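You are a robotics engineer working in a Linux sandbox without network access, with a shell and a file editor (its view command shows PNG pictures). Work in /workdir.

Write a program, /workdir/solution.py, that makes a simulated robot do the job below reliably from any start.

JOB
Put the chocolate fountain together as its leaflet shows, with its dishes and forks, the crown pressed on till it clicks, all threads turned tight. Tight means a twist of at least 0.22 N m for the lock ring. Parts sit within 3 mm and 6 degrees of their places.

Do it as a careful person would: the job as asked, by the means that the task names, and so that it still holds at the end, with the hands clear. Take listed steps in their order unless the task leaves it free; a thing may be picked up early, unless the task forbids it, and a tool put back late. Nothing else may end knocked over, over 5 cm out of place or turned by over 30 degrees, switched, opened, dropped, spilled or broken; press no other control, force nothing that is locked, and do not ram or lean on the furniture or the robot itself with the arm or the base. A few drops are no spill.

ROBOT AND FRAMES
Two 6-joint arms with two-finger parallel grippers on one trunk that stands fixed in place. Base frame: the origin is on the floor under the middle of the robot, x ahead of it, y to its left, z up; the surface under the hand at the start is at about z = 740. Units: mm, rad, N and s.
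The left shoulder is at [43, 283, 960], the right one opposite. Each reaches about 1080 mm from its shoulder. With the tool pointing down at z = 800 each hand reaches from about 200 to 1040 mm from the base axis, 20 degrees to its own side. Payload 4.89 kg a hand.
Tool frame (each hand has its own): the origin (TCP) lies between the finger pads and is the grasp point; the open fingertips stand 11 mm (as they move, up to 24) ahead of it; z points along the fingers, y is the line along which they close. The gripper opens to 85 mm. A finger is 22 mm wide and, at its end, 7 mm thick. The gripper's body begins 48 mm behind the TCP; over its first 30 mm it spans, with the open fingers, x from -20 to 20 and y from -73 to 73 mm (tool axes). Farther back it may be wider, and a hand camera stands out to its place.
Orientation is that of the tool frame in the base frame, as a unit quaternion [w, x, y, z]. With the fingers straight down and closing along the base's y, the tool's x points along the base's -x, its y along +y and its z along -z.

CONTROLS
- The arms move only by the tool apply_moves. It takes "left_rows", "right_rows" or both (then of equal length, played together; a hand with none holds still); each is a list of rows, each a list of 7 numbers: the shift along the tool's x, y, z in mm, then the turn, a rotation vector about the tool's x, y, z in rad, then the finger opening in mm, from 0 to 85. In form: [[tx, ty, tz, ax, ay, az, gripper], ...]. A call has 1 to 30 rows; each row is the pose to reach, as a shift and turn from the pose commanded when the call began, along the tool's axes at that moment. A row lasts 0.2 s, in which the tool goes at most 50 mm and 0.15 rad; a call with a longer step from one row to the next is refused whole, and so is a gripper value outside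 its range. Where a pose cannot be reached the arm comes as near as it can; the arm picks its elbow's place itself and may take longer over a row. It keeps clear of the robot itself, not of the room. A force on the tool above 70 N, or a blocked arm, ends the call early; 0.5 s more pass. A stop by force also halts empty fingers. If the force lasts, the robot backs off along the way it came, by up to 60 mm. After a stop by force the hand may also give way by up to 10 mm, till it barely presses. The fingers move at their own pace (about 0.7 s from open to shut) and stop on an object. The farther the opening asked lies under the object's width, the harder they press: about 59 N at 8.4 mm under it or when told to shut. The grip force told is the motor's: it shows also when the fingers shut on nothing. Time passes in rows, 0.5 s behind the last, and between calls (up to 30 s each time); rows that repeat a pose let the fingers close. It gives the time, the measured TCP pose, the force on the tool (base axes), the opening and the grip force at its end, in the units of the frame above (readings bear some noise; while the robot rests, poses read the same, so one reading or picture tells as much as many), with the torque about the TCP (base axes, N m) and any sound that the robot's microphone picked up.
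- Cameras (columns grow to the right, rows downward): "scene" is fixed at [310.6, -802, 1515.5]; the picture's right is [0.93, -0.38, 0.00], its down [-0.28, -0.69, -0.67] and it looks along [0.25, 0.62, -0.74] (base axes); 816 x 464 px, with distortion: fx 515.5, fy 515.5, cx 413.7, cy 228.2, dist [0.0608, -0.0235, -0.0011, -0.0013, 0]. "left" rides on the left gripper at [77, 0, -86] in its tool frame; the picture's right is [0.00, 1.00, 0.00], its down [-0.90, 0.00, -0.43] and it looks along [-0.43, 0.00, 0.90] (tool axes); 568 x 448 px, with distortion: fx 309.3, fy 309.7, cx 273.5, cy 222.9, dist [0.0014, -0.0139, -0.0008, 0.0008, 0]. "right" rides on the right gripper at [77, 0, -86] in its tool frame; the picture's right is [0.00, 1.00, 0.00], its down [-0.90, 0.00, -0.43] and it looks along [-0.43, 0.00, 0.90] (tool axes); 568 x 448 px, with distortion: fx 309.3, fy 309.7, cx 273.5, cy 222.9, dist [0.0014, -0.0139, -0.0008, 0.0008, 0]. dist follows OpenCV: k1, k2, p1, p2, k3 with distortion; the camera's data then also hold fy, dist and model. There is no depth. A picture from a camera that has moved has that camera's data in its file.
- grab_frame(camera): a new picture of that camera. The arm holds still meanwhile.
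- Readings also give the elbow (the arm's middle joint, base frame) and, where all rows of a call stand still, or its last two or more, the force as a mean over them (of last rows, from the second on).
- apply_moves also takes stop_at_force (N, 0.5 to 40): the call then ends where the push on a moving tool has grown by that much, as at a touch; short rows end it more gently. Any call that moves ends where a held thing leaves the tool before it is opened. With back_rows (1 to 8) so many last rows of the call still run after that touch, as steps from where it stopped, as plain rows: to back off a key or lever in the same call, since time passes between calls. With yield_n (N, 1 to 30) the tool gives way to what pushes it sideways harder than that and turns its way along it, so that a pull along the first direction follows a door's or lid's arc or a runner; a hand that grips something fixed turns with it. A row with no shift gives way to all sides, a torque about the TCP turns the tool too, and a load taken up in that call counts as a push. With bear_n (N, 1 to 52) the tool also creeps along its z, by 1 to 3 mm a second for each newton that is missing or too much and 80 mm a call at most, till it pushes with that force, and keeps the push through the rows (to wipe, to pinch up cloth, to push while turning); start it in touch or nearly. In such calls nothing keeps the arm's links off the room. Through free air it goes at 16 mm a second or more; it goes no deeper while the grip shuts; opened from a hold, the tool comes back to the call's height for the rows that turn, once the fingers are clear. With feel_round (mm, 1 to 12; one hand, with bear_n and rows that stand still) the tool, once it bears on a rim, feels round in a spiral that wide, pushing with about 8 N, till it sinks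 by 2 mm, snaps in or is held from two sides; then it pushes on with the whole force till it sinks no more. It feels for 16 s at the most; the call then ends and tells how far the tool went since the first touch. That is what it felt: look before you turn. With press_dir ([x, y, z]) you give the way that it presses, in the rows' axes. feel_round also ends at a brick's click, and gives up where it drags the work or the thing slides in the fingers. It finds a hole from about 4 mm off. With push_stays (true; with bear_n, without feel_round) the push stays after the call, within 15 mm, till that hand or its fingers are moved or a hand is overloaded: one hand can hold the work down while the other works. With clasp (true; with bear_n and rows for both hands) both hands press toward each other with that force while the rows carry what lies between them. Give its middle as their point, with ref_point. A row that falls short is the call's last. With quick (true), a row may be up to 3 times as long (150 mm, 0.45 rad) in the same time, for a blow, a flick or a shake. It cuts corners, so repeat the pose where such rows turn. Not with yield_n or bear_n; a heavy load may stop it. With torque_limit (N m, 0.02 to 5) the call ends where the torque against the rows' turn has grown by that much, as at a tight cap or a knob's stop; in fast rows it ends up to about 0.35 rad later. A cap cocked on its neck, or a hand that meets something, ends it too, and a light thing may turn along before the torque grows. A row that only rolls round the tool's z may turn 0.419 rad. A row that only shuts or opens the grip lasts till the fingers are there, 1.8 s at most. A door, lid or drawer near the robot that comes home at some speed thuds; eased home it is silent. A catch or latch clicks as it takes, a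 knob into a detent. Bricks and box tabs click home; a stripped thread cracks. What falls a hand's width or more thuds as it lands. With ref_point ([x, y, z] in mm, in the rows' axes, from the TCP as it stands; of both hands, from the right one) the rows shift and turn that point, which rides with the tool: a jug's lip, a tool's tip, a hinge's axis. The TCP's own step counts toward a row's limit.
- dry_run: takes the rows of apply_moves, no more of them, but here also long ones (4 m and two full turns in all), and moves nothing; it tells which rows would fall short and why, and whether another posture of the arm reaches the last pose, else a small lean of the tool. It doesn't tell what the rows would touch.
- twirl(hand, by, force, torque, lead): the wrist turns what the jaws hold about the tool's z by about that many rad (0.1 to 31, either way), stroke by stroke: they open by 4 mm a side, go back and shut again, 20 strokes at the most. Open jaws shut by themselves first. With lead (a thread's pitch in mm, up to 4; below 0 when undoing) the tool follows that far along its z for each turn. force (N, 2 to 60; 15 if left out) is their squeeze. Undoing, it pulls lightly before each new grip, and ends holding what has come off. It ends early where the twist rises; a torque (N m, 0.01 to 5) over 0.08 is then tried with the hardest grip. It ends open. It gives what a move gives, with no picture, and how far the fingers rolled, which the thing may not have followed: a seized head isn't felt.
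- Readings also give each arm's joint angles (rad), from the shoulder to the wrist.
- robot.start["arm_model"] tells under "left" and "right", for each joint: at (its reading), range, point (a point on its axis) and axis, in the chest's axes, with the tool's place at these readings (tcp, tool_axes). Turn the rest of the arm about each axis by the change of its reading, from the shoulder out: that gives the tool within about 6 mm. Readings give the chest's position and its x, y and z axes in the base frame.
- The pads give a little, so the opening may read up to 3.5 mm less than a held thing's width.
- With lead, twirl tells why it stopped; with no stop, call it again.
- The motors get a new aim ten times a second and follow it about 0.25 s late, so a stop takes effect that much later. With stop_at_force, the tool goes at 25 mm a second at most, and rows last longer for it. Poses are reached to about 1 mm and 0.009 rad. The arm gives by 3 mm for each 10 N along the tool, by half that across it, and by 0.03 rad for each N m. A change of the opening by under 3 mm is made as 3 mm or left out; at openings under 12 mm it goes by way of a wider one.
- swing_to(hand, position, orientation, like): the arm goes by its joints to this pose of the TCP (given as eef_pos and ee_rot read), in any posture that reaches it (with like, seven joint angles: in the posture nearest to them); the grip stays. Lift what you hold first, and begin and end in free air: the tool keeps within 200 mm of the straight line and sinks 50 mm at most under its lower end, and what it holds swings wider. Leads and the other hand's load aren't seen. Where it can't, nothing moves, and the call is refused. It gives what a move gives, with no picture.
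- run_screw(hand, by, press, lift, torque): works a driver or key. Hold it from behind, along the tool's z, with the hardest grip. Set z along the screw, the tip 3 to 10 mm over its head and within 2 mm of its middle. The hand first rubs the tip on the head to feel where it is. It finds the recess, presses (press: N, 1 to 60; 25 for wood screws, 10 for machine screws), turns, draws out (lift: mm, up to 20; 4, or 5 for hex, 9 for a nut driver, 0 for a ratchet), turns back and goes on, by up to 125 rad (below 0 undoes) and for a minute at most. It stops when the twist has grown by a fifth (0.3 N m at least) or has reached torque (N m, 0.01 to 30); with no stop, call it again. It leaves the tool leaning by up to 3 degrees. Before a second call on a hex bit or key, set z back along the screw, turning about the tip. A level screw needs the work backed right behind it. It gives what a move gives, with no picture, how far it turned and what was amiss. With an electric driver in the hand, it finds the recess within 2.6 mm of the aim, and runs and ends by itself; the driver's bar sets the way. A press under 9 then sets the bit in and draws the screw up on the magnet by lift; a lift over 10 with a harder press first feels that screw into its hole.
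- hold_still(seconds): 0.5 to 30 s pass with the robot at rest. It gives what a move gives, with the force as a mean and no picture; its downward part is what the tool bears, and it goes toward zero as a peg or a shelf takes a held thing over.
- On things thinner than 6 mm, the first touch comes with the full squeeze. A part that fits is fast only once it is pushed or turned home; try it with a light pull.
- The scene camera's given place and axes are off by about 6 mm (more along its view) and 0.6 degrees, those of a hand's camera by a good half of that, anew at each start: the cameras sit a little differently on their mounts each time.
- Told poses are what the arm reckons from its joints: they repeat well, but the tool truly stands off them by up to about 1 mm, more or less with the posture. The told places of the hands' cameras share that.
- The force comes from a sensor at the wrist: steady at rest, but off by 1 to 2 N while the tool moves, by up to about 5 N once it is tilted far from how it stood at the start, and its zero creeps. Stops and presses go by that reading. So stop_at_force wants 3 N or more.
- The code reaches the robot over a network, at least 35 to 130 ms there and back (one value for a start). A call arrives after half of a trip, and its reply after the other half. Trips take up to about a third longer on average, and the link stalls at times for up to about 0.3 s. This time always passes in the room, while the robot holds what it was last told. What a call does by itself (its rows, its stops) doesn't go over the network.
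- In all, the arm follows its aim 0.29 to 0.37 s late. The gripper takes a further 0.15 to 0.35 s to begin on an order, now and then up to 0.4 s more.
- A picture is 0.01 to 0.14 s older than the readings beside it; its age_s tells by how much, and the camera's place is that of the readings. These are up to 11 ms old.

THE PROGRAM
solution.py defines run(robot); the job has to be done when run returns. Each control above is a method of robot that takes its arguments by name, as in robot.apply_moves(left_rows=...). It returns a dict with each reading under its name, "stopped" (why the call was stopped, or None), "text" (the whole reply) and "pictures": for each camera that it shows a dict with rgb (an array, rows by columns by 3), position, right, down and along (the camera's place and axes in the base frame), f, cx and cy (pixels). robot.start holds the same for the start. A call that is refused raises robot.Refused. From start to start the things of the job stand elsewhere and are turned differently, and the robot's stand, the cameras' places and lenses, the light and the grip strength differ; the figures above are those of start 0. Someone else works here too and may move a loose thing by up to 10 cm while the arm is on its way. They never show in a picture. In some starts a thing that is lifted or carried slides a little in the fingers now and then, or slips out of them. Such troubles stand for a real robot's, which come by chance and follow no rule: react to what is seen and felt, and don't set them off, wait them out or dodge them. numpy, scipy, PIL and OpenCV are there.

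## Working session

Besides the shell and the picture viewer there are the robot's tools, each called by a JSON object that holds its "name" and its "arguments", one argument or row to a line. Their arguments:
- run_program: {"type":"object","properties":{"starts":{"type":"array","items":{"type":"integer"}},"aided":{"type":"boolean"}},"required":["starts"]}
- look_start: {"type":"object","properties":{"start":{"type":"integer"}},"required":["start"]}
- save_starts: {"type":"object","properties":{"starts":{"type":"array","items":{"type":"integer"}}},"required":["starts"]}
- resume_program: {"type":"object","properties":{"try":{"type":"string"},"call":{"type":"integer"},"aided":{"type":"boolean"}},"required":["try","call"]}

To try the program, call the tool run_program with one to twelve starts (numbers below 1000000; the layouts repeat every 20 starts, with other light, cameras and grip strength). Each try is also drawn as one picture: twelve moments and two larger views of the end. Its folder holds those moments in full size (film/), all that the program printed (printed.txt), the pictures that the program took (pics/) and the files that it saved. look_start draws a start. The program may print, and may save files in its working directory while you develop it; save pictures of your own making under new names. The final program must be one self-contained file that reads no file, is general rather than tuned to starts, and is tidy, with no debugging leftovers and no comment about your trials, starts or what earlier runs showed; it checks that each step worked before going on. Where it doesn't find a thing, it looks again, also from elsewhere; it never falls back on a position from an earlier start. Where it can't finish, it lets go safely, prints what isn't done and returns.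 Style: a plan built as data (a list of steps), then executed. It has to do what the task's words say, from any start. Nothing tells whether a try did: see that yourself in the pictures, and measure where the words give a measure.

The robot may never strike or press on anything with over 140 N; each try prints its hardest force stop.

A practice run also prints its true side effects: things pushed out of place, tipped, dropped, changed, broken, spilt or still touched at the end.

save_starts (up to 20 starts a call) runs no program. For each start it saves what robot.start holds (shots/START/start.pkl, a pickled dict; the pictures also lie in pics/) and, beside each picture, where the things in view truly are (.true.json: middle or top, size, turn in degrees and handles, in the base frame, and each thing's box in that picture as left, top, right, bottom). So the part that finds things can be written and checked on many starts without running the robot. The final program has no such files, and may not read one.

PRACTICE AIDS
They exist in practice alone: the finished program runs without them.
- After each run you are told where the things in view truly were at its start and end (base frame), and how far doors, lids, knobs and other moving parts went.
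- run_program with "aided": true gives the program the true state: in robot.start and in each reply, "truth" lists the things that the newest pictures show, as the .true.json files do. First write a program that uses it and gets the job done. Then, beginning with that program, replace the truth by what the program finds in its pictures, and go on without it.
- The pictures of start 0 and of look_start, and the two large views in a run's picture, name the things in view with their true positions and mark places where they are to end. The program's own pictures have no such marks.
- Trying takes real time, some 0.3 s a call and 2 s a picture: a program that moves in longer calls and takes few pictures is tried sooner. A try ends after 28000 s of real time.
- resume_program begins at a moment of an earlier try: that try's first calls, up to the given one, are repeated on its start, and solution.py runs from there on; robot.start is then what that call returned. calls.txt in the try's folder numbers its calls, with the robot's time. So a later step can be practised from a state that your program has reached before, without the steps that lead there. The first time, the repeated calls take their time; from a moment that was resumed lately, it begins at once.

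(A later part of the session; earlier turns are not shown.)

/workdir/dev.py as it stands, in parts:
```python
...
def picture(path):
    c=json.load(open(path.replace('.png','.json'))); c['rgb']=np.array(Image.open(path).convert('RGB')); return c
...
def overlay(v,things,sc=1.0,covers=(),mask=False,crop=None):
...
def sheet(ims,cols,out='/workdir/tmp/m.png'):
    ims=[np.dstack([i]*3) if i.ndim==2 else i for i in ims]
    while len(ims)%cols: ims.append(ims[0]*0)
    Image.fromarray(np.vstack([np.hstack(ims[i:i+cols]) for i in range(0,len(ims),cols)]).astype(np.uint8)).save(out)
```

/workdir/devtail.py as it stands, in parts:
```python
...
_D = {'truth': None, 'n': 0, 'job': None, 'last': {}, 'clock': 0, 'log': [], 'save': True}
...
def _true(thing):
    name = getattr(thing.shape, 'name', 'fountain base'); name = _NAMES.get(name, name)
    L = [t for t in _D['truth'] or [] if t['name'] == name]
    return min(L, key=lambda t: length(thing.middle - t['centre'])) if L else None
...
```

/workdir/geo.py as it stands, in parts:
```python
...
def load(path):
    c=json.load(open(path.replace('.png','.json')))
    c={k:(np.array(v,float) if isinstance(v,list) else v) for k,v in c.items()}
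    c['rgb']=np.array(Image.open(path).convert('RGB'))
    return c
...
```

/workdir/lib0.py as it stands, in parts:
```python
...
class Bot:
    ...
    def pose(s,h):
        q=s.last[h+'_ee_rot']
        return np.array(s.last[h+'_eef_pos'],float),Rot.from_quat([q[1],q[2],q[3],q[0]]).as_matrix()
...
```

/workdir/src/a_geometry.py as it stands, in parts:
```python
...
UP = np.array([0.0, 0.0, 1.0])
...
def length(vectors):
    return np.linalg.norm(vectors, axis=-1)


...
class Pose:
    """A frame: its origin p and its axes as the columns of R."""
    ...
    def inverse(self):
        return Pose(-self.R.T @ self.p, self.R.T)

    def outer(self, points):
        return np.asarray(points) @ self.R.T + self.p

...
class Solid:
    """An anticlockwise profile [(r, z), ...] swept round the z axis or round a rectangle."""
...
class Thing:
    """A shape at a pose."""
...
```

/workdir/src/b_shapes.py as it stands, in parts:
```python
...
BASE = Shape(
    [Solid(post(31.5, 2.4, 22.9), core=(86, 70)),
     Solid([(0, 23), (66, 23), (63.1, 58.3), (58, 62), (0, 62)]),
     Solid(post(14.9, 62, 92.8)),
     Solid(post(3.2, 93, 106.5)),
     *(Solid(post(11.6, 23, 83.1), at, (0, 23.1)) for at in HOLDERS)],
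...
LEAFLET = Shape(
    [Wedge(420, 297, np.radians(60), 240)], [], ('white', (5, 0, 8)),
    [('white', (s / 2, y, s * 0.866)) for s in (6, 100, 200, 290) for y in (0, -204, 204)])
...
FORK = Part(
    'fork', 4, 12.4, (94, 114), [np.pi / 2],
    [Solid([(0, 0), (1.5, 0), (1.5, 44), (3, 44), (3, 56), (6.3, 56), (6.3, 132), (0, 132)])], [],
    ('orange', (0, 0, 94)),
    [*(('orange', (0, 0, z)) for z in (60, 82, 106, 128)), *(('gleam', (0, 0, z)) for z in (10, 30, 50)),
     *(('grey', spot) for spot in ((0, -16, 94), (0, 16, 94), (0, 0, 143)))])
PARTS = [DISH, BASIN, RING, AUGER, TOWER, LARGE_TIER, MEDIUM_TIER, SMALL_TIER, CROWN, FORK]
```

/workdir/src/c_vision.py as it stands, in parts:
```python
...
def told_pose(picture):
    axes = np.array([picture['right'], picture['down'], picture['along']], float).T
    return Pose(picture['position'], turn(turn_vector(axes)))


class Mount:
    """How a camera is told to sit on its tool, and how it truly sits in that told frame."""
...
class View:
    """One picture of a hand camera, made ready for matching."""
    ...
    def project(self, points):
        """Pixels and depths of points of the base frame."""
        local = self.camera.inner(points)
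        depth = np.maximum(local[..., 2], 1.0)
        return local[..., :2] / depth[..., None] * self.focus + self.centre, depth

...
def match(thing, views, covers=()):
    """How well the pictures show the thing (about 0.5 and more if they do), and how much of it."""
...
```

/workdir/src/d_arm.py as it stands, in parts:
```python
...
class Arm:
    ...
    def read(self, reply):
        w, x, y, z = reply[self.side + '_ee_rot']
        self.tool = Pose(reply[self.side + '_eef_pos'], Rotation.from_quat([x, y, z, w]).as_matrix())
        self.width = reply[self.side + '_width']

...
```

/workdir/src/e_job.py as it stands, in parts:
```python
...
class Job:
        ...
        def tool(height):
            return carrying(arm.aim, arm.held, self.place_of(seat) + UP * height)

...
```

View /workdir/tmp/m.png

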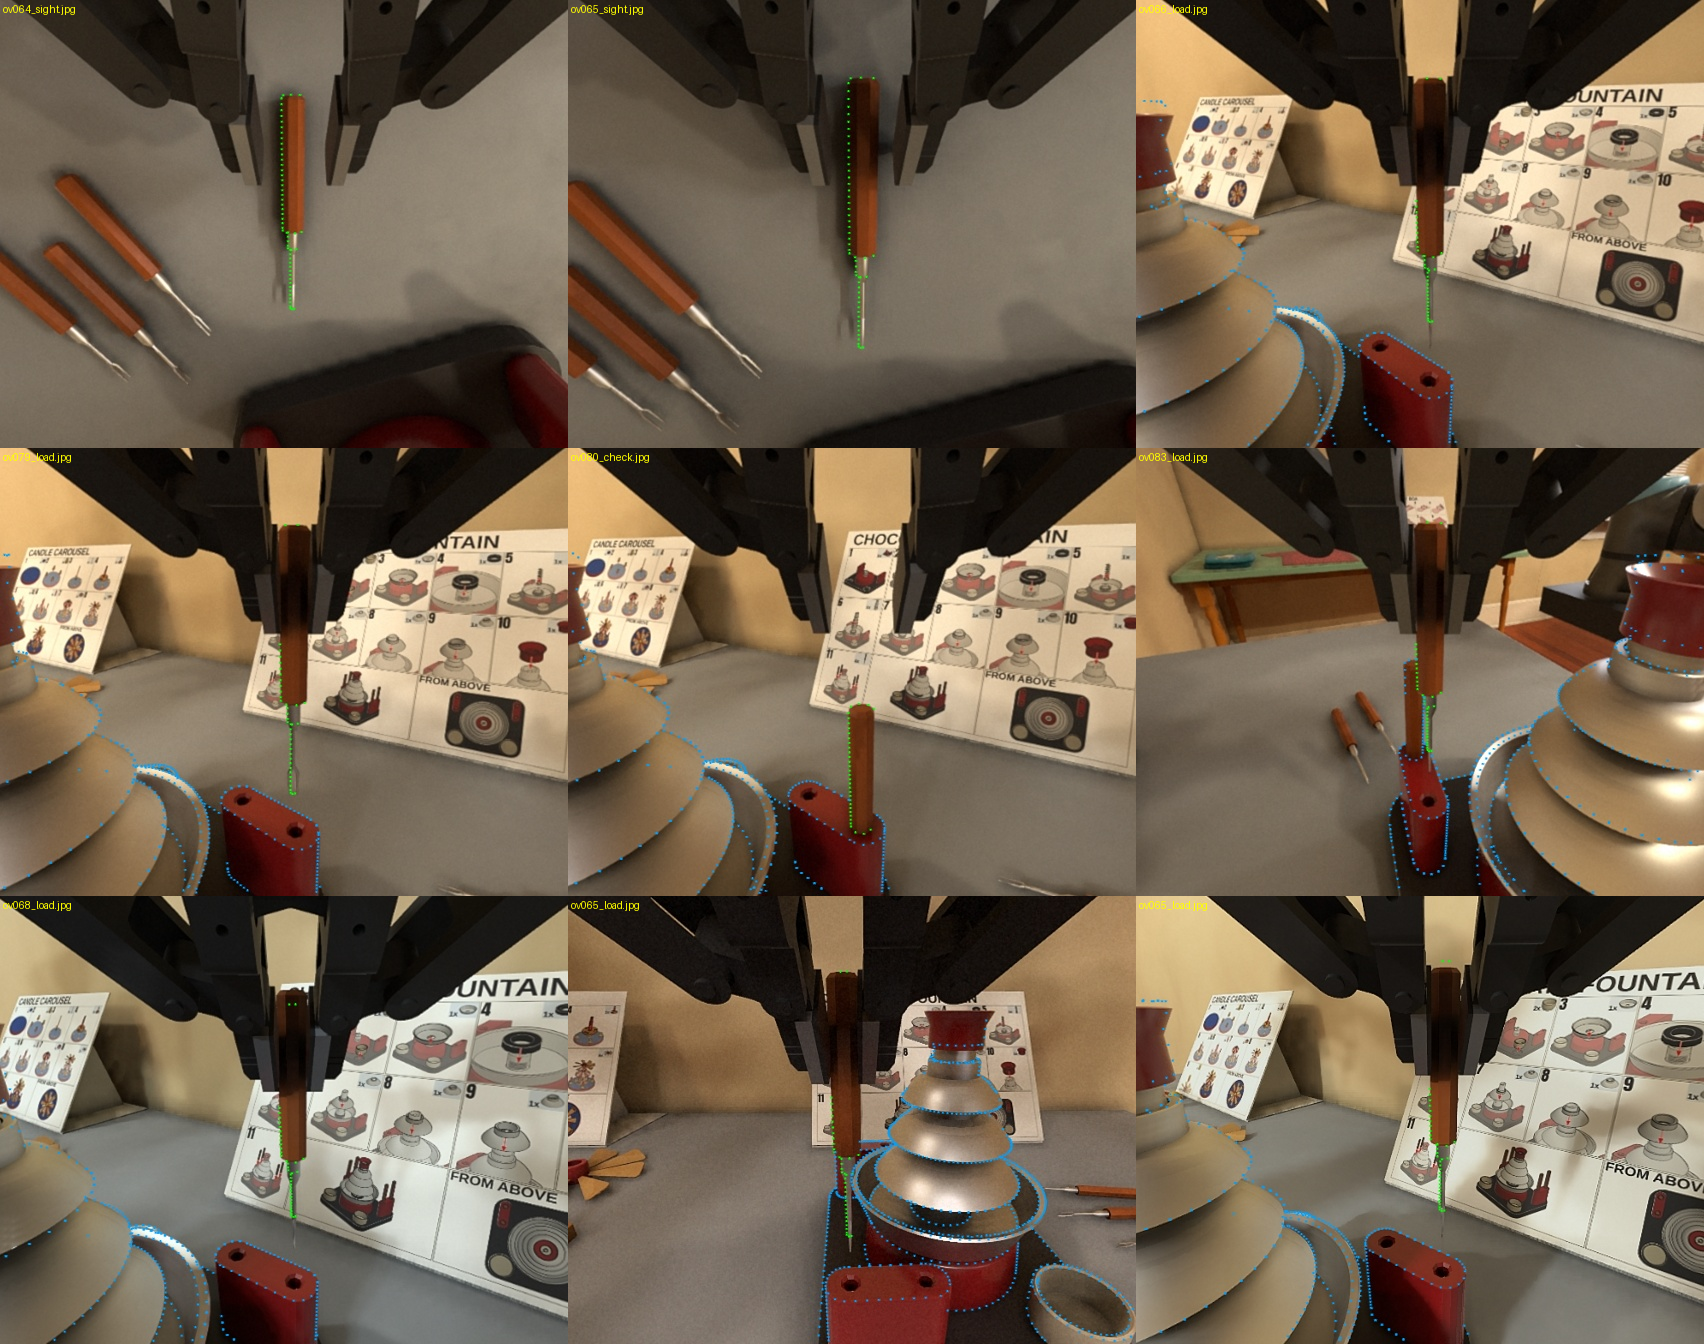

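```bash
cd /workdir; cat > rep.py <<'E'
# replay helpers: views and states of an earlier run
from dev import *
import dev, pickle
KIND={p.name:p for p in PARTS}; KIND.update(base=BASE,leaflet=LEAFLET)
class Run:
    def __init__(s,d):
        s.d=glob.glob('/workdir/runs/*'+d)[-1] if not d.startswith('/') else d; s.log=pickle.load(open(s.d+'/log.pkl','rb'))
        s.files=[f for f in sorted(glob.glob(s.d+'/pics/*.png'),key=lambda f:int(os.path.basename(f).split('_')[0])) if '/000_' not in f]
    def view(s,n,late=True):
        e=s.log[n-1]; c=picture(s.files[n-1]); m=Mount(Pose(*e['tool']).inverse()@told_pose(c))
        m.pose=Pose(*([x for x in s.log if x['side']==e['side']][-1] if late else e)['mount']); v=View(c,e['width'],m); v.n=n; dev._D['truth']=e['truth']; return v
    def things(s,n): return [Thing(KIND[k],Pose(p,R)) for k,p,R in s.log[n-1]['things']]
    def held(s,n):
        h=s.log[n-1]['held']; return h and Thing(KIND[h[0]],Pose(h[1],h[2]))
E
cat > tmp/t15.py <<'E'
from rep import *
ims=[]
for r,n in (('start201',65),('start201',66),('start201',79),('start202',68),('start203',65),('start204',65)):
    R=Run(r); v=R.view(n); h=R.held(n)
    t=Thing(FORK,v.tool@h.pose) if h else min([t for t in R.things(n) if t.shape is FORK],key=lambda t:length(t.middle-v.tool.p))
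    p=v.project(t.pose.outer(UP*70))[0]; sc=4
    a=cv2.getRectSubPix(cv2.resize(v.rgb,None,fx=sc,fy=sc,interpolation=cv2.INTER_CUBIC),(150,1200),(float(p[0]*sc+1.5),float(p[1]*sc+1.5)+50)).clip(0,255)[::-1,::-1]
    b=cv2.getRectSubPix(np.ascontiguousarray(overlay(v,[t],sc)[::-1,::-1]),(150,1200),(float(p[0]*sc+1.5),float(p[1]*sc+1.5)+50))[::-1,::-1]
    ims+=[(a/255)**.7*255,(b/255)**.7*255]
sheet(ims,12)
E
cd tmp; ../py t15.py
```

```text
(no output)
```

View /workdir/tmp/m.png

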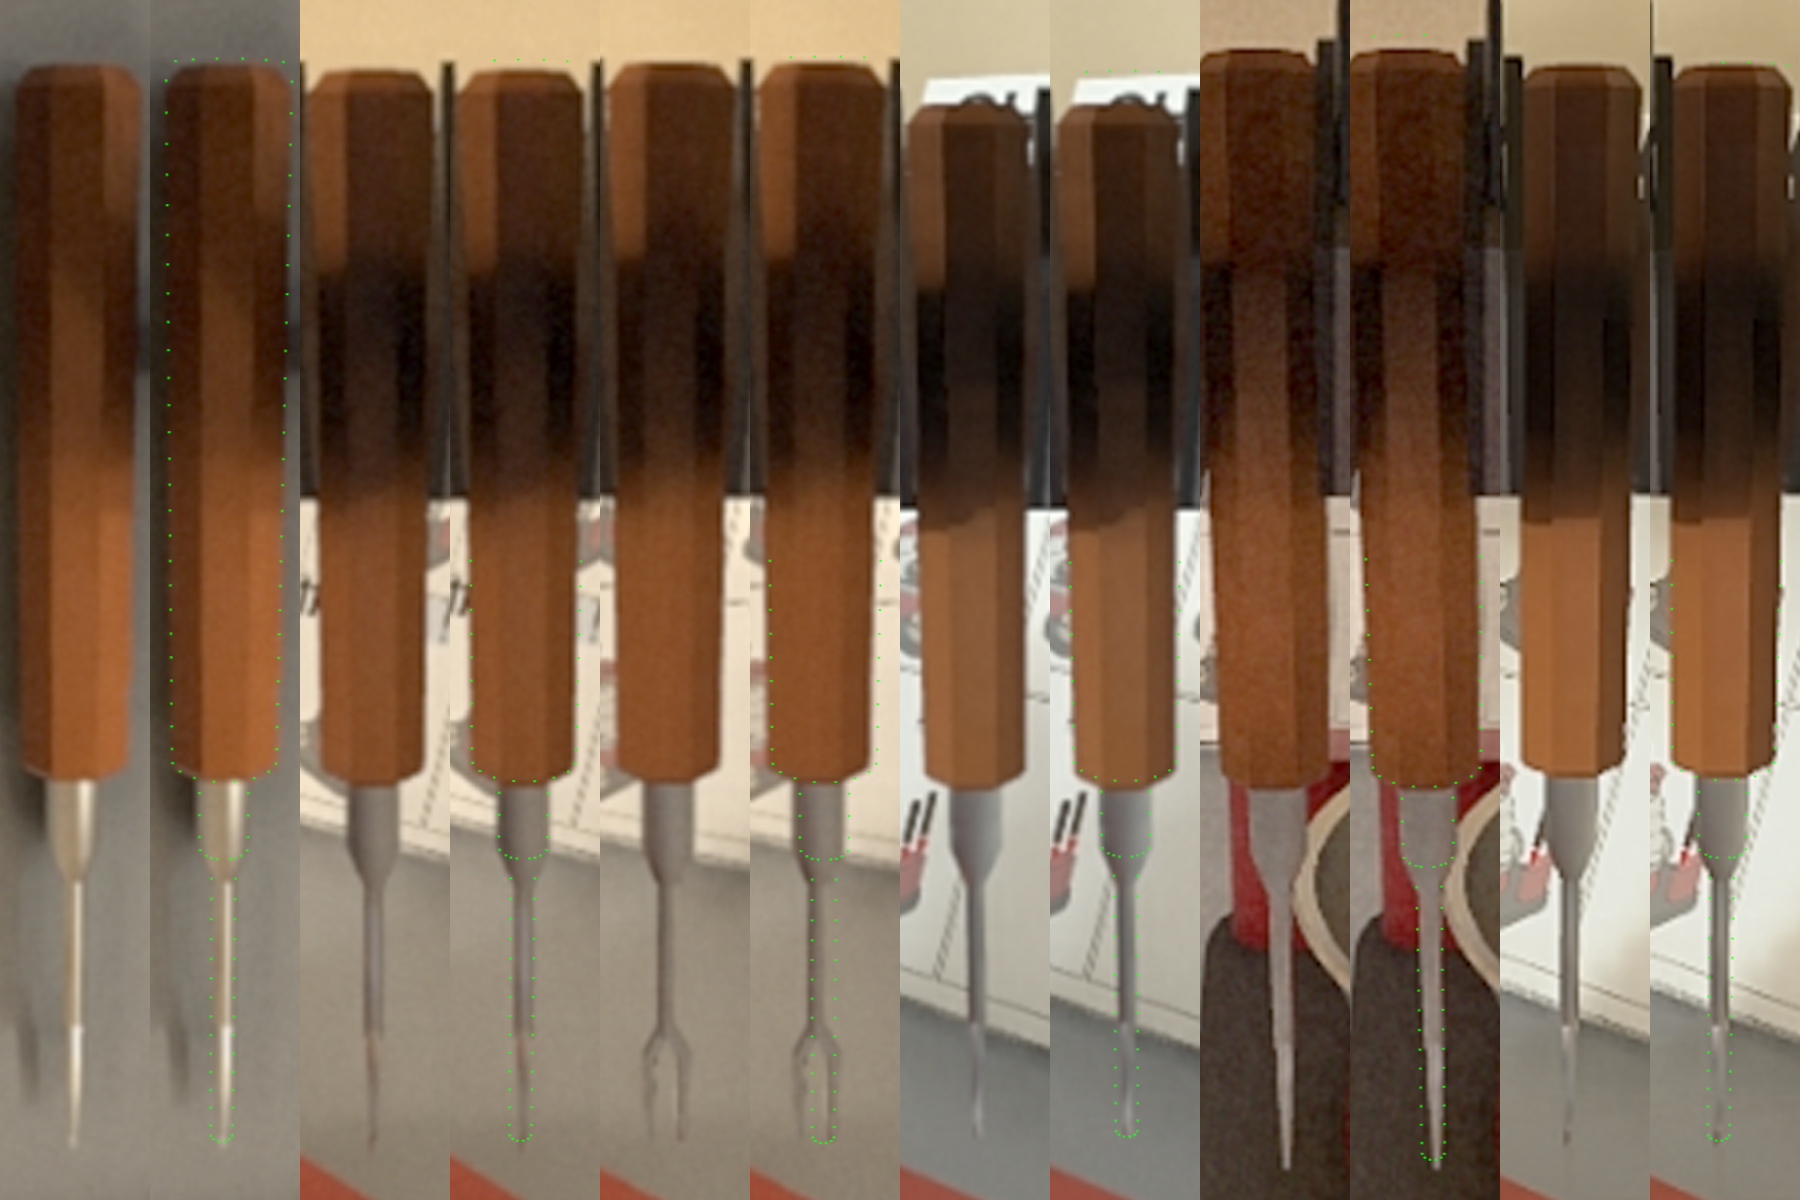

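```bash
cd /workdir; python3 - <<'E'
p='src/b_shapes.py'; s=open(p).read()
old=s[s.index("    [Solid([(0, 0), (1.5, 0), (1.5, 44)"):s.index("    ('orange', (0, 0, 94)),")]
s=s.replace(old,"""    [Solid([(0, 0), (1.3, 18), (1.3, 41), (3, 47), (3, 56), (6.3, 56), (6.3, 129.5), (4.8, 132), (0, 132)])], [],
""")
open(p,'w').write(s)
E
cat > tmp/t16.py <<'E'
from rep import *
for r in sys.argv[1:]:
    R=Run(r); print(r); seen=set()
    for n in range(17,len(R.log)+1):
        h=R.held(n)
        if not h or R.log[n-2]['held']: continue
        v=R.view(n); t=Thing(h.shape,v.tool@h.pose); tr=dev._true(t)
        if tr: print('  ',n,h.shape.name,'truth-believed (world)',tr['centre']-t.middle,'tilt',tr['tilt'],'match',round(match(t,[v])[0],2), R.log[n-1]['width'])
E
cd tmp; ../py t16.py 014_start201 014_start202 014_start203 014_start204; python3 -c "
import pickle;l=pickle.load(open('/workdir/runs/014_start202/log.pkl','rb'));print(l[67]['truth'][:2])"
```

```text
014_start201
   21 dish truth-believed (world) [ 0.5 -0.1  0.2] tilt 0 match 0.39 55.4
   25 dish truth-believed (world) [ 0.7 -0.8  0. ] tilt 0 match 0.45 55.4
   29 basin truth-believed (world) [ 6.2 -3.3 -0.7] tilt 1 match 0.09 4.3
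   34 lock ring truth-believed (world) [ 0.9 -0.1  0.1] tilt 0 match 0.4 51.1
   41 auger truth-believed (world) [0.6 0.7 0.3] tilt 0 match 0.26 21.1
   45 tower truth-believed (world) [0.3 0.  0.2] tilt 0 match 0.36 29.2
   49 large tier truth-believed (world) [1.8 0.7 1.2] tilt 0 match 0.19 46.0
   53 medium tier truth-believed (world) [1.6 0.8 0.1] tilt 0 match 0.32 42.5
   57 small tier truth-believed (world) [ 0.5  0.5 -0.1] tilt 0 match 0.37 37.4
   61 crown truth-believed (world) [ 0.  -0.   0.3] tilt 0 match 0.31 47.6
   66 fork truth-believed (world) [ 0.5 -0.4 -0.2] tilt 1 match 0.5 12.5
   79 fork truth-believed (world) [0.  0.4 0.1] tilt 0 match 0.24 12.5
   83 fork truth-believed (world) [0.  0.2 0.3] tilt 0 match 0.52 12.5
014_start202
   19 dish truth-believed (world) [-0.1  0.4 -0.2] tilt 0 match 0.5 54.8
   23 dish truth-believed (world) [ 0.3 -0.5  0. ] tilt 0 match 0.52 55.2
   27 basin truth-believed (world) [-2.6 -0.1 -0.4] tilt 1 match 0.16 5.2
   32 lock ring truth-believed (world) [ 0.3 -0.4 -0.3] tilt 0 match 0.37 50.9
   39 auger truth-believed (world) [-0.9  0.   0.4] tilt 0 match 0.31 21.6
   43 tower truth-believed (world) [ 0.6 -0.7  0.7] tilt 0 match 0.33 30.0
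   47 large tier truth-believed (world) [ 1.2 -0.9  0.6] tilt 0 match 0.26 46.4
   51 medium tier truth-believed (world) [1.  0.9 0.4] tilt 0 match 0.4 42.4
   55 small tier truth-believed (world) [-0.1  0.6  0.2] tilt 0 match 0.35 37.6
   63 crown truth-believed (world) [ 0.7 -0.1  0.2] tilt 0 match 0.3 46.4
   68 fork truth-believed (world) [ 2.2  1.8 -2.2] tilt 2 match 0.49 12.4
   82 fork truth-believed (world) [ 0.7  0.3 -0.6] tilt 1 match 0.41 12.4
014_start203
   21 dish truth-believed (world) [ 0.4  0.2 -0.2] tilt 0 match 0.42 54.9
   25 dish truth-believed (world) [0.2 0.2 0.2] tilt 0 match 0.36 56.0
   29 basin truth-believed (world) [ 3.8  4.  -0.4] tilt 1 match 0.12 3.1
   34 lock ring truth-believed (world) [ 0.6  0.8 -0. ] tilt 0 match 0.26 51.1
   40 auger truth-believed (world) [ 0.   0.5 -0.4] tilt 0 match 0.21 21.3
   44 tower truth-believed (world) [-1.4  0.5  0.1] tilt 0 match 0.19 30.1
   48 large tier truth-believed (world) [1.1 0.1 0.1] tilt 0 match 0.25 46.9
   52 medium tier truth-believed (world) [1.3 0.7 0.5] tilt 0 match 0.27 42.3
   56 small tier truth-believed (world) [0.5 1.1 0.3] tilt 0 match 0.24 37.4
   60 crown truth-believed (world) [ 0.2  0.2 -0.1] tilt 0 match 0.31 47.6
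   65 fork truth-believed (world) [ 0.4  0.1 -1.3] tilt 1 match 0.49 12.2
   80 fork truth-believed (world) [ 0.6 -0.2  0.5] tilt 1 match 0.43 12.2
014_start204
   19 dish truth-believed (world) [1.2 0.5 0.1] tilt 0 match 0.45 55.7
   23 dish truth-believed (world) [ 1.1 -0.3  0.6] tilt 0 match 0.53 54.8
   27 basin truth-believed (world) [ 3.  -2.4 -0.8] tilt 1 match 0.14 5.2
   32 lock ring truth-believed (world) [ 2.2  0.2 -0.4] tilt 0 match 0.33 51.9
   39 auger truth-believed (world) [ 0.4 -0.4  0. ] tilt 0 match 0.22 21.2
   43 tower truth-believed (world) [0.1 0.1 0.1] tilt 1 match 0.28 29.9
   47 large tier truth-believed (world) [ 2.5 -0.2  0.3] tilt 0 match 0.25 46.4
   51 medium tier truth-believed (world) [3.5 1.4 0.6] tilt 0 match 0.23 41.2
   56 small tier truth-believed (world) [ 1.5 -0.3  0.5] tilt 0 match 0.36 36.8
   60 crown truth-believed (world) [1.9 2.3 0.2] tilt 0 match 0.2 46.7
   65 fork truth-believed (world) [ 1.3 -0.   1. ] tilt 0 match 0.55 12.5
[{'name': 'fountain base', 'centre': [662.0, -92.0, 794.0], 'size': [236.0, 204.0, 108.0], 'yaw': -179.0, 'tilt': 0, 'foot_top_z': [740.0, 848.0]}, {'name': 'dip dish', 'centre': [744.0, -22.0, 773.0], 'size': [56.0, 56.0, 35.0], 'yaw': -168.0, 'tilt': 0, 'foot_top_z': [756.0, 791.0]}]
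```

```bash
cd /workdir && ls && wc -l src/*.py && cat build.py && cat src/a_geometry.py src/b_shapes.py
```

```text
build.py
dev.py
devtail.py
dimfit.py
dims.py
geo.py
lib0.py
lib1.py
mont.py
pics
py
rep.py
runs
shots
solution.py
src
start0
tmp
  292 src/a_geometry.py
  102 src/b_shapes.py
  341 src/c_vision.py
  296 src/d_arm.py
  498 src/e_job.py
 1529 total
import glob,sys
s=''.join(open(f).read() for f in sorted(glob.glob('/workdir/src/*.py')))
if 'final' in sys.argv: s=''.join(l for l in s.splitlines(True) if not l.rstrip().endswith('#dev'))
else: s+=open('/workdir/devtail.py').read()
open('/workdir/solution.py','w').write(s); compile(s,'solution.py','exec'); print(len(s.splitlines()),'lines')
"""Puts the chocolate fountain together as its leaflet shows.

The parts are found by matching models of their edges to the pictures of the hand cameras, which
are first calibrated on the fountain's base. Grasps and paths are chosen by reach and clearance.
The job itself is the list PLAN at the end of the file. Units: mm, rad, N.
"""
import itertools
from dataclasses import dataclass, field

import cv2
import numpy as np
from scipy.spatial import cKDTree
from scipy.spatial.transform import Rotation

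TABLE = 740.0
UP = np.array([0.0, 0.0, 1.0])
FAR = 40.0  # distances are only told apart up to this


# ---------------------------------------------------------------- geometry

def turn(vector):
    return Rotation.from_rotvec(vector).as_matrix()


def turn_vector(matrix):
    return Rotation.from_matrix(matrix).as_rotvec()


def length(vectors):
    return np.linalg.norm(vectors, axis=-1)


def unit(vectors):
    return vectors / (length(vectors)[..., None] + 1e-12)


def wrap(angle):
    return (angle + np.pi) % (2 * np.pi) - np.pi


def attitude(yaw, pitch=0.0, roll=0.0):
    """Tool axes with the fingers down, then leant toward the heading yaw by pitch."""
    return turn(UP * yaw) @ turn([roll, -pitch, 0]) @ np.diag([-1.0, 1.0, -1.0])


class Pose:
    """A frame: its origin p and its axes as the columns of R."""

    def __init__(self, p=(0, 0, 0), R=None):
        self.p = np.array(p, float)
        self.R = np.eye(3) if R is None else R

    def __matmul__(self, other):
        return Pose(self.outer(other.p), self.R @ other.R)

    def __add__(self, shift):
        return Pose(self.p + shift, self.R)

    def __sub__(self, shift):
        return Pose(self.p - shift, self.R)

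    @property
    def axis(self):
        return self.R[:, 2]

    @property
    def lean(self):
        return np.arccos(np.clip(self.R[2, 2], -1, 1))

    def inverse(self):
        return Pose(-self.R.T @ self.p, self.R.T)

    def outer(self, points):
        return np.asarray(points) @ self.R.T + self.p

    def inner(self, points):
        return (np.asarray(points) - self.p) @ self.R


def outline(radius, core=(0, 0), spacing=3.0):
    """Points round a rounded rectangle (a circle if core is nil), with their outward normals."""
    count = int(np.ceil(max(radius, 5) * np.pi / 2 / spacing))
    angles = (np.arange(4 * count) + 0.5) * np.pi / 2 / count
    normals = [np.c_[np.cos(angles), np.sin(angles)]]
    centres = [np.sign(normals[0]) * core]
    for across, side in itertools.product((0, 1), (-1, 1)):
        count = int(2 * core[1 - across] / spacing)
        normal, along = np.eye(2)[across] * side, np.eye(2)[1 - across]
        steps = ((np.arange(count) + 0.5) * 2 / max(count, 1) - 1)[:, None]
        normals.append(np.tile(normal, (count, 1)))
        centres.append((normal + along * steps) * core)
    return np.vstack(centres) + radius * np.vstack(normals), np.vstack(normals)


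def rim(radius, z, at=(0, 0), core=(0, 0)):
    """A level edge, as rows of point and tangent."""
    points, normals = outline(radius, core)
    ones = np.ones(len(points))
    return np.c_[points + at, z * ones, -normals[:, 1], normals[:, 0], 0 * ones]


def line(start, end, spacing=3.0):
    """A straight edge, as rows of point and tangent."""
    start, span = np.array(start, float), np.subtract(end, start, dtype=float)
    count = int(np.ceil(length(span) / spacing))
    points = start + span * (np.arange(count)[:, None] + 0.5) / count
    return np.c_[points, np.tile(unit(span), (count, 1))]


class Solid:
    """An anticlockwise profile [(r, z), ...] swept round the z axis or round a rectangle."""

    CELL = 0.25

    def __init__(self, profile, at=(0, 0), core=(0, 0)):
        self.at, self.core = np.array(at, float), np.array(core, float)
        self.starts = np.array(profile, float)
        self.spans = np.roll(self.starts, -1, 0) - self.starts
        self.normals = unit(self.spans[:, ::-1] * [1, -1])
        self.low = self.starts[:, 1].min() - FAR
        self.table = self._distance_table()
        self.edges, self.faces = self._mesh()

    def _surface(self):
        """Indices of the profile's sides, less the one that lies on the axis."""
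        return np.flatnonzero((self.starts[:, 0] > 0) | (self.spans[:, 0] != 0))

    def _distance_table(self):
        r_end, z_end = self.starts.max(0) + FAR
        grid = np.stack(np.meshgrid(np.arange(0, r_end, self.CELL),
                                    np.arange(self.low, z_end, self.CELL), indexing='ij'), -1)
        distance, inside = np.full(grid.shape[:2], FAR), np.zeros(grid.shape[:2], bool)
        for i in self._surface():
            offset, span = grid - self.starts[i], self.spans[i]
            share = np.clip(offset @ span / (span @ span), 0, 1)
            distance = np.minimum(distance, length(offset - share[..., None] * span))
            if span[1]:
                level = (offset[..., 1] + 1e-6) / span[1]
                inside ^= (level >= 0) & (level < 1) & (offset[..., 0] < level * span[0])
        return np.where(inside, -distance, distance).astype(np.float32)

    def _mesh(self):
        """Edges that may form the silhouette, and the normals of the faces on their two sides."""
        def raised(directions, normal):
            return np.c_[directions * normal[0], np.full(len(directions), normal[1])]

        angles = (np.arange(64) + 0.5) * np.pi / 32
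        before, here, after = (np.c_[np.cos(angles + a), np.sin(angles + a)]
                               for a in (-np.pi / 64, 0, np.pi / 64))
        edges, faces = [], []
        for i in self._surface():
            (r, z), normal = self.starts[i], self.normals[i]
            if r > 0:
                outward = outline(r, self.core)[1]
                edges.append(rim(r, z, self.at, self.core))
                faces.append(np.c_[raised(outward, self.normals[i - 1]), raised(outward, normal)])
            if normal[0]:
                for r, z, dr, dz in line(self.starts[i], self.starts[i] + self.spans[i]):
                    xy = self.at + np.sign(here) * self.core + r * here
                    edges.append(np.c_[xy, np.full(64, z), raised(here, (dr, dz))])
                    faces.append(np.c_[raised(before, normal), raised(after, normal)])
        return np.vstack(edges), np.vstack(faces)

    def silhouette(self, eye):
        sight = eye - self.edges[:, :3]
        first = np.einsum('ij,ij->i', self.faces[:, :3], sight)
        second = np.einsum('ij,ij->i', self.faces[:, 3:], sight)
        return self.edges[first * second < 0]

    def distance(self, points):
        xy = np.maximum(np.abs(points[..., :2] - self.at) - self.core, 0)
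        rows = np.hypot(xy[..., 0], xy[..., 1]) / self.CELL + 0.5
        columns = (points[..., 2] - self.low) / self.CELL + 0.5
        return self.table[np.minimum(rows, len(self.table) - 1).astype(int),
                          np.clip(columns, 0, self.table.shape[1] - 1).astype(int)]


class Flight:
    """The auger's right-handed screw blade."""

    def __init__(self, radius, lead, low, high, thickness):
        self.radius, self.lead, self.low, self.high = radius, lead, low, high
        self.thickness = thickness
        angles = np.arange(0, (high - low) / lead * 2 * np.pi, 0.27)
        rise = lead / (2 * np.pi)
        points = np.c_[radius * np.cos(angles), radius * np.sin(angles), low + rise * angles]
        self.edges = np.c_[points, unit(np.gradient(points, axis=0))]

    def silhouette(self, eye):
        return self.edges

    def distance(self, points):
        x, y, z = np.moveaxis(points, -1, 0)
        phase = wrap((z - self.low) / self.lead * 2 * np.pi - np.arctan2(y, x))
        return np.max([np.abs(phase) * self.lead / (2 * np.pi) - self.thickness / 2,
                       np.hypot(x, y) - self.radius, self.low - z, z - self.high], 0)


class Wedge:
    """The leaflet, leaning back along x from its foot, with the room that its stand takes."""

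    def __init__(self, width, height, slope, depth):
        self.width, self.depth = width, depth
        self.rise = np.array([np.cos(slope), 0, np.sin(slope)])
        self.top = height * self.rise
        side = np.array([0, width / 2, 0])
        corners = [-side, side, side + self.top, self.top - side]
        self.edges = np.vstack([line(corners[i - 1], corners[i], 10) for i in range(4)])

    def silhouette(self, eye):
        return self.edges

    def distance(self, points):
        x, y, z = np.moveaxis(points, -1, 0)
        return np.max([z * self.rise[0] - x * self.rise[2], np.abs(y) - self.width / 2,
                       z - self.top[2], x - self.depth], 0)


class Shape:
    """What a thing looks like: solids, further edges on them, and spots of a telling tint.

    The mark is a spot near which its tint always shows; it rules out most places at a glance.
    """

    def __init__(self, solids, edges, mark, spots=()):
        self.solids, self.mark, self.spots = solids, mark, spots
        self.edges = np.vstack([np.zeros((0, 6)), *edges])
        self.hull = np.vstack([solid.edges[:, :3] for solid in solids])
        self.radius = length(self.hull[:, :2]).max()
        self.height = self.hull[:, 2].max()
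        self.middle = UP * self.height / 2
        self._sketches = {}

    def distance(self, points):
        return np.min([solid.distance(points) for solid in self.solids], 0)

    def edges_from(self, eye):
        """The edges that an eye at this place sees, in the shape's own frame."""
        edges = np.vstack([self.edges] + [solid.silhouette(eye) for solid in self.solids])
        edges = edges[length(np.cross(edges[:, 3:], unit(eye - edges[:, :3]))) > 0.3]
        return edges[unhidden(edges[:, :3], eye, self.distance)]

    def sketch_from(self, eye):
        """A few of those edges, remembered for each rough direction of view."""
        key = tuple(np.round(unit(eye - self.middle) * 7).astype(int))
        if key not in self._sketches:
            edges = self.edges_from(self.middle + unit(np.array(key, float)) * max(400, 4 * self.radius))
            self._sketches[key] = edges[np.linspace(0, len(edges) - 1, 90).astype(int)] \
                if len(edges) > 90 else edges
        return self._sketches[key]


def unhidden(points, eye, distance):
    """Which points have a free line of sight to the eye."""
    rays, ends = unit(eye - points), np.minimum(length(eye - points), 300)
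    travelled, free = np.ones(len(points)), np.ones(len(points), bool)
    active = np.arange(len(points))
    for _ in range(40):
        if not len(active):
            break
        gap = distance(points[active] + rays[active] * travelled[active, None])
        free[active[gap < -0.4]] = False
        travelled[active] += np.maximum(gap, 1.0)
        active = active[(gap >= -0.4) & (travelled[active] < ends[active])]
    return free


@dataclass(eq=False)
class Thing:
    """A shape at a pose."""
    shape: Shape
    pose: Pose
    source: object = None

    @property
    def middle(self):
        return self.pose.outer(self.shape.middle)

    def distance(self, points):
        local = self.pose.inner(points)
        result = np.full(local.shape[:-1], FAR)
        near = (np.abs(local - self.shape.middle)
                < np.array([self.shape.radius, self.shape.radius, self.shape.middle[2]]) + FAR).all(-1)
        result[near] = self.shape.distance(local[near])
        return result


def distance_to(things, points):
    return np.min([np.full(points.shape[:-1], FAR)] + [thing.distance(points) for thing in things], 0)


# ---------------------------------------------------------------- the things of the job

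class Part(Shape):
    """A kind of loose part, with its axis along z and its foot at z = 0.

    width: what lies between the pads that hold it; band: the heights that the pads may cover;
    tilts: the leans of its axis in which it can rest on the table, the usual one first.
    """

    def __init__(self, name, count, width, band, tilts, *looks):
        super().__init__(*looks)
        self.name, self.count, self.width, self.band, self.tilts = name, count, width, band, tilts
        self.round = not any(isinstance(solid, Flight) for solid in self.solids)

    def rests(self, tilts):
        """Poses on a table at z = 0, with the mark over the origin."""
        for tilt in tilts:
            tipped = turn([0, tilt, 0])
            origin = -tipped @ self.mark[1] * [1, 1, 0] - UP * (self.hull @ tipped[2]).min()
            headings = int(20 + self.height * 0.7) if 0.1 < tilt < 3 else 1
            spins = 1 if self.round else 6 if headings == 1 else 3
            for heading, spin in itertools.product(circle(headings), circle(spins)):
                yield Pose(R=turn(UP * heading)) @ Pose(origin, tipped @ turn(UP * spin))


def circle(count):
    return np.arange(count) * 2 * np.pi / count


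def post(radius, low, high):
    return [(0, low), (radius, low), (radius, high), (0, high)]


def ring_of(tint, radius, z):
    return [(tint, (radius * np.cos(a), radius * np.sin(a), z)) for a in circle(4)]


def tier(name, dome, inner):
    """A dome, given from its edge inward, with a collar 12 mm high on top."""
    outer, foot = dome[-1]
    top = foot + 12
    under = [(r - 2.5, max(z - 2.5, 0)) for r, z in reversed(dome[:-2])]
    solid = Solid(dome + [(outer, top), (inner, top), (inner, foot - 2)] + under)
    return Part(name, 1, 2 * outer, (foot + 2, top), [0], [solid],
                [rim(*dome[0]), rim(outer, top), rim(inner, top)], ('busy', (0, 0, top)))


WELLS = [(-83, -68.2), (83, -68.2)]
HOLES = [(-94, 80), (-94, 38), (94, 80), (94, 38)]
HOLDERS = [(-93.9, 59), (93.9, 59)]

BASE = Shape(
    [Solid(post(31.5, 2.4, 22.9), core=(86, 70)),
     Solid([(0, 23), (66, 23), (63.1, 58.3), (58, 62), (0, 62)]),
     Solid(post(14.9, 62, 92.8)),
     Solid(post(3.2, 93, 106.5)),
     *(Solid(post(11.6, 23, 83.1), at, (0, 23.1)) for at in HOLDERS)],
    [*(rim(22.9, 22.3, at) for at in WELLS),
     *(rim(11.6, z, at, (0, 23.1)) for at in HOLDERS for z in (23, 83.1))],
    ('red', (*HOLDERS[0], 80)),
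    [*(('red', (*at, 80)) for at in 2 * HOLDERS), *ring_of('dark', 92, 23)])
LEAFLET = Shape(
    [Wedge(420, 297, np.radians(60), 240)], [], ('white', (5, 0, 8)),
    [('white', (s / 2, y, s * 0.866)) for s in (6, 100, 200, 290) for y in (0, -204, 204)])
DISH = Part(
    'dish', 2, 56, (14, 35), [0, np.pi / 2],
    [Solid([(0, 0), (22, 0), (22, 8), (27.6, 12), (28, 35), (24.7, 35), (24.7, 14), (19, 10), (0, 10)])],
    [rim(28, 35), rim(24.7, 35)], ('busy', (0, 0, 35)))
BASIN = Part(
    'basin', 1, 3.2, (13, 31), [0],
    [Solid([(15.7, 0), (63, 0), (76.5, 31.5), (73, 31.5), (61.3, 3), (15.7, 3)])],
    [rim(76.5, 31.5), rim(72.2, 30.3), rim(61.3, 3.3), rim(15.7, 3)], ('busy', (0, 0, 3)))
RING = Part(
    'lock ring', 1, 51, (3, 14), [0],
    [Solid([(15, 0), (25.5, 0), (25.5, 14), (15, 14)])], [rim(15, 14)],
    ('dark', (0, 0, 7)), ring_of('dark', 20, 14))
AUGER = Part(
    'auger', 1, 21.6, (78, 106), [0, np.pi / 2],
    [Solid([(0, 0), (10.5, 0), (10.5, 16), (4.5, 16), (4.5, 114), (0, 114)]), Flight(11, 16, 19, 104, 2)],
    [rim(10.5, 16)], ('busy', (0, 0, 60)), [('grey', (0, 0, z)) for z in (8, 30, 50, 70)])
TOWER = Part(
    'tower', 1, 29.6, (104, 131), [0, 1.66],
    [Solid([(19, 0), (22.8, 0), (22.8, 40), (19.8, 40), (19.8, 70.5), (17.1, 70.5), (17.1, 100),
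            (14.9, 100), (14.8, 131.7), (11.4, 131.7), (11.4, 30)])],
    [rim(22.8, 40), rim(19.8, 70.5), rim(17.1, 100), rim(14.8, 131.7), rim(11.4, 131.7)],
    ('busy', (0, 0, 120)))
LARGE_TIER = tier('large tier', [(56.9, 0), (50, 8.5), (40, 17), (30, 21.5), (23.7, 22)], 19.9)
MEDIUM_TIER = tier('medium tier', [(46.9, 0), (41, 7.5), (33, 15), (25, 19.5), (21.1, 20)], 17.2)
SMALL_TIER = tier('small tier', [(37, 0), (33, 6.5), (27, 13.5), (21.5, 17.5), (18.8, 18)], 14.9)
CROWN = Part(
    'crown', 1, 47.6, (12, 32), [0, 1.39],
    [Solid([(15, 0), (19.5, 0), (19.5, 17), (23.5, 25), (21, 25), (11.2, 14.5), (15, 11)])],
    [rim(23.5, 25), rim(11.2, 14.5)], ('red', (0, 0, 20)), ring_of('red', 18, 21))
FORK = Part(
    'fork', 4, 12.4, (94, 114), [np.pi / 2],
    [Solid([(0, 0), (1.3, 18), (1.3, 41), (3, 47), (3, 56), (6.3, 56), (6.3, 129.5), (4.8, 132), (0, 132)])], [],
    ('orange', (0, 0, 94)),
    [*(('orange', (0, 0, z)) for z in (60, 82, 106, 128)), *(('gleam', (0, 0, z)) for z in (10, 30, 50)),
     *(('grey', spot) for spot in ((0, -16, 94), (0, 16, 94), (0, 0, 143)))])
PARTS = [DISH, BASIN, RING, AUGER, TOWER, LARGE_TIER, MEDIUM_TIER, SMALL_TIER, CROWN, FORK]
```

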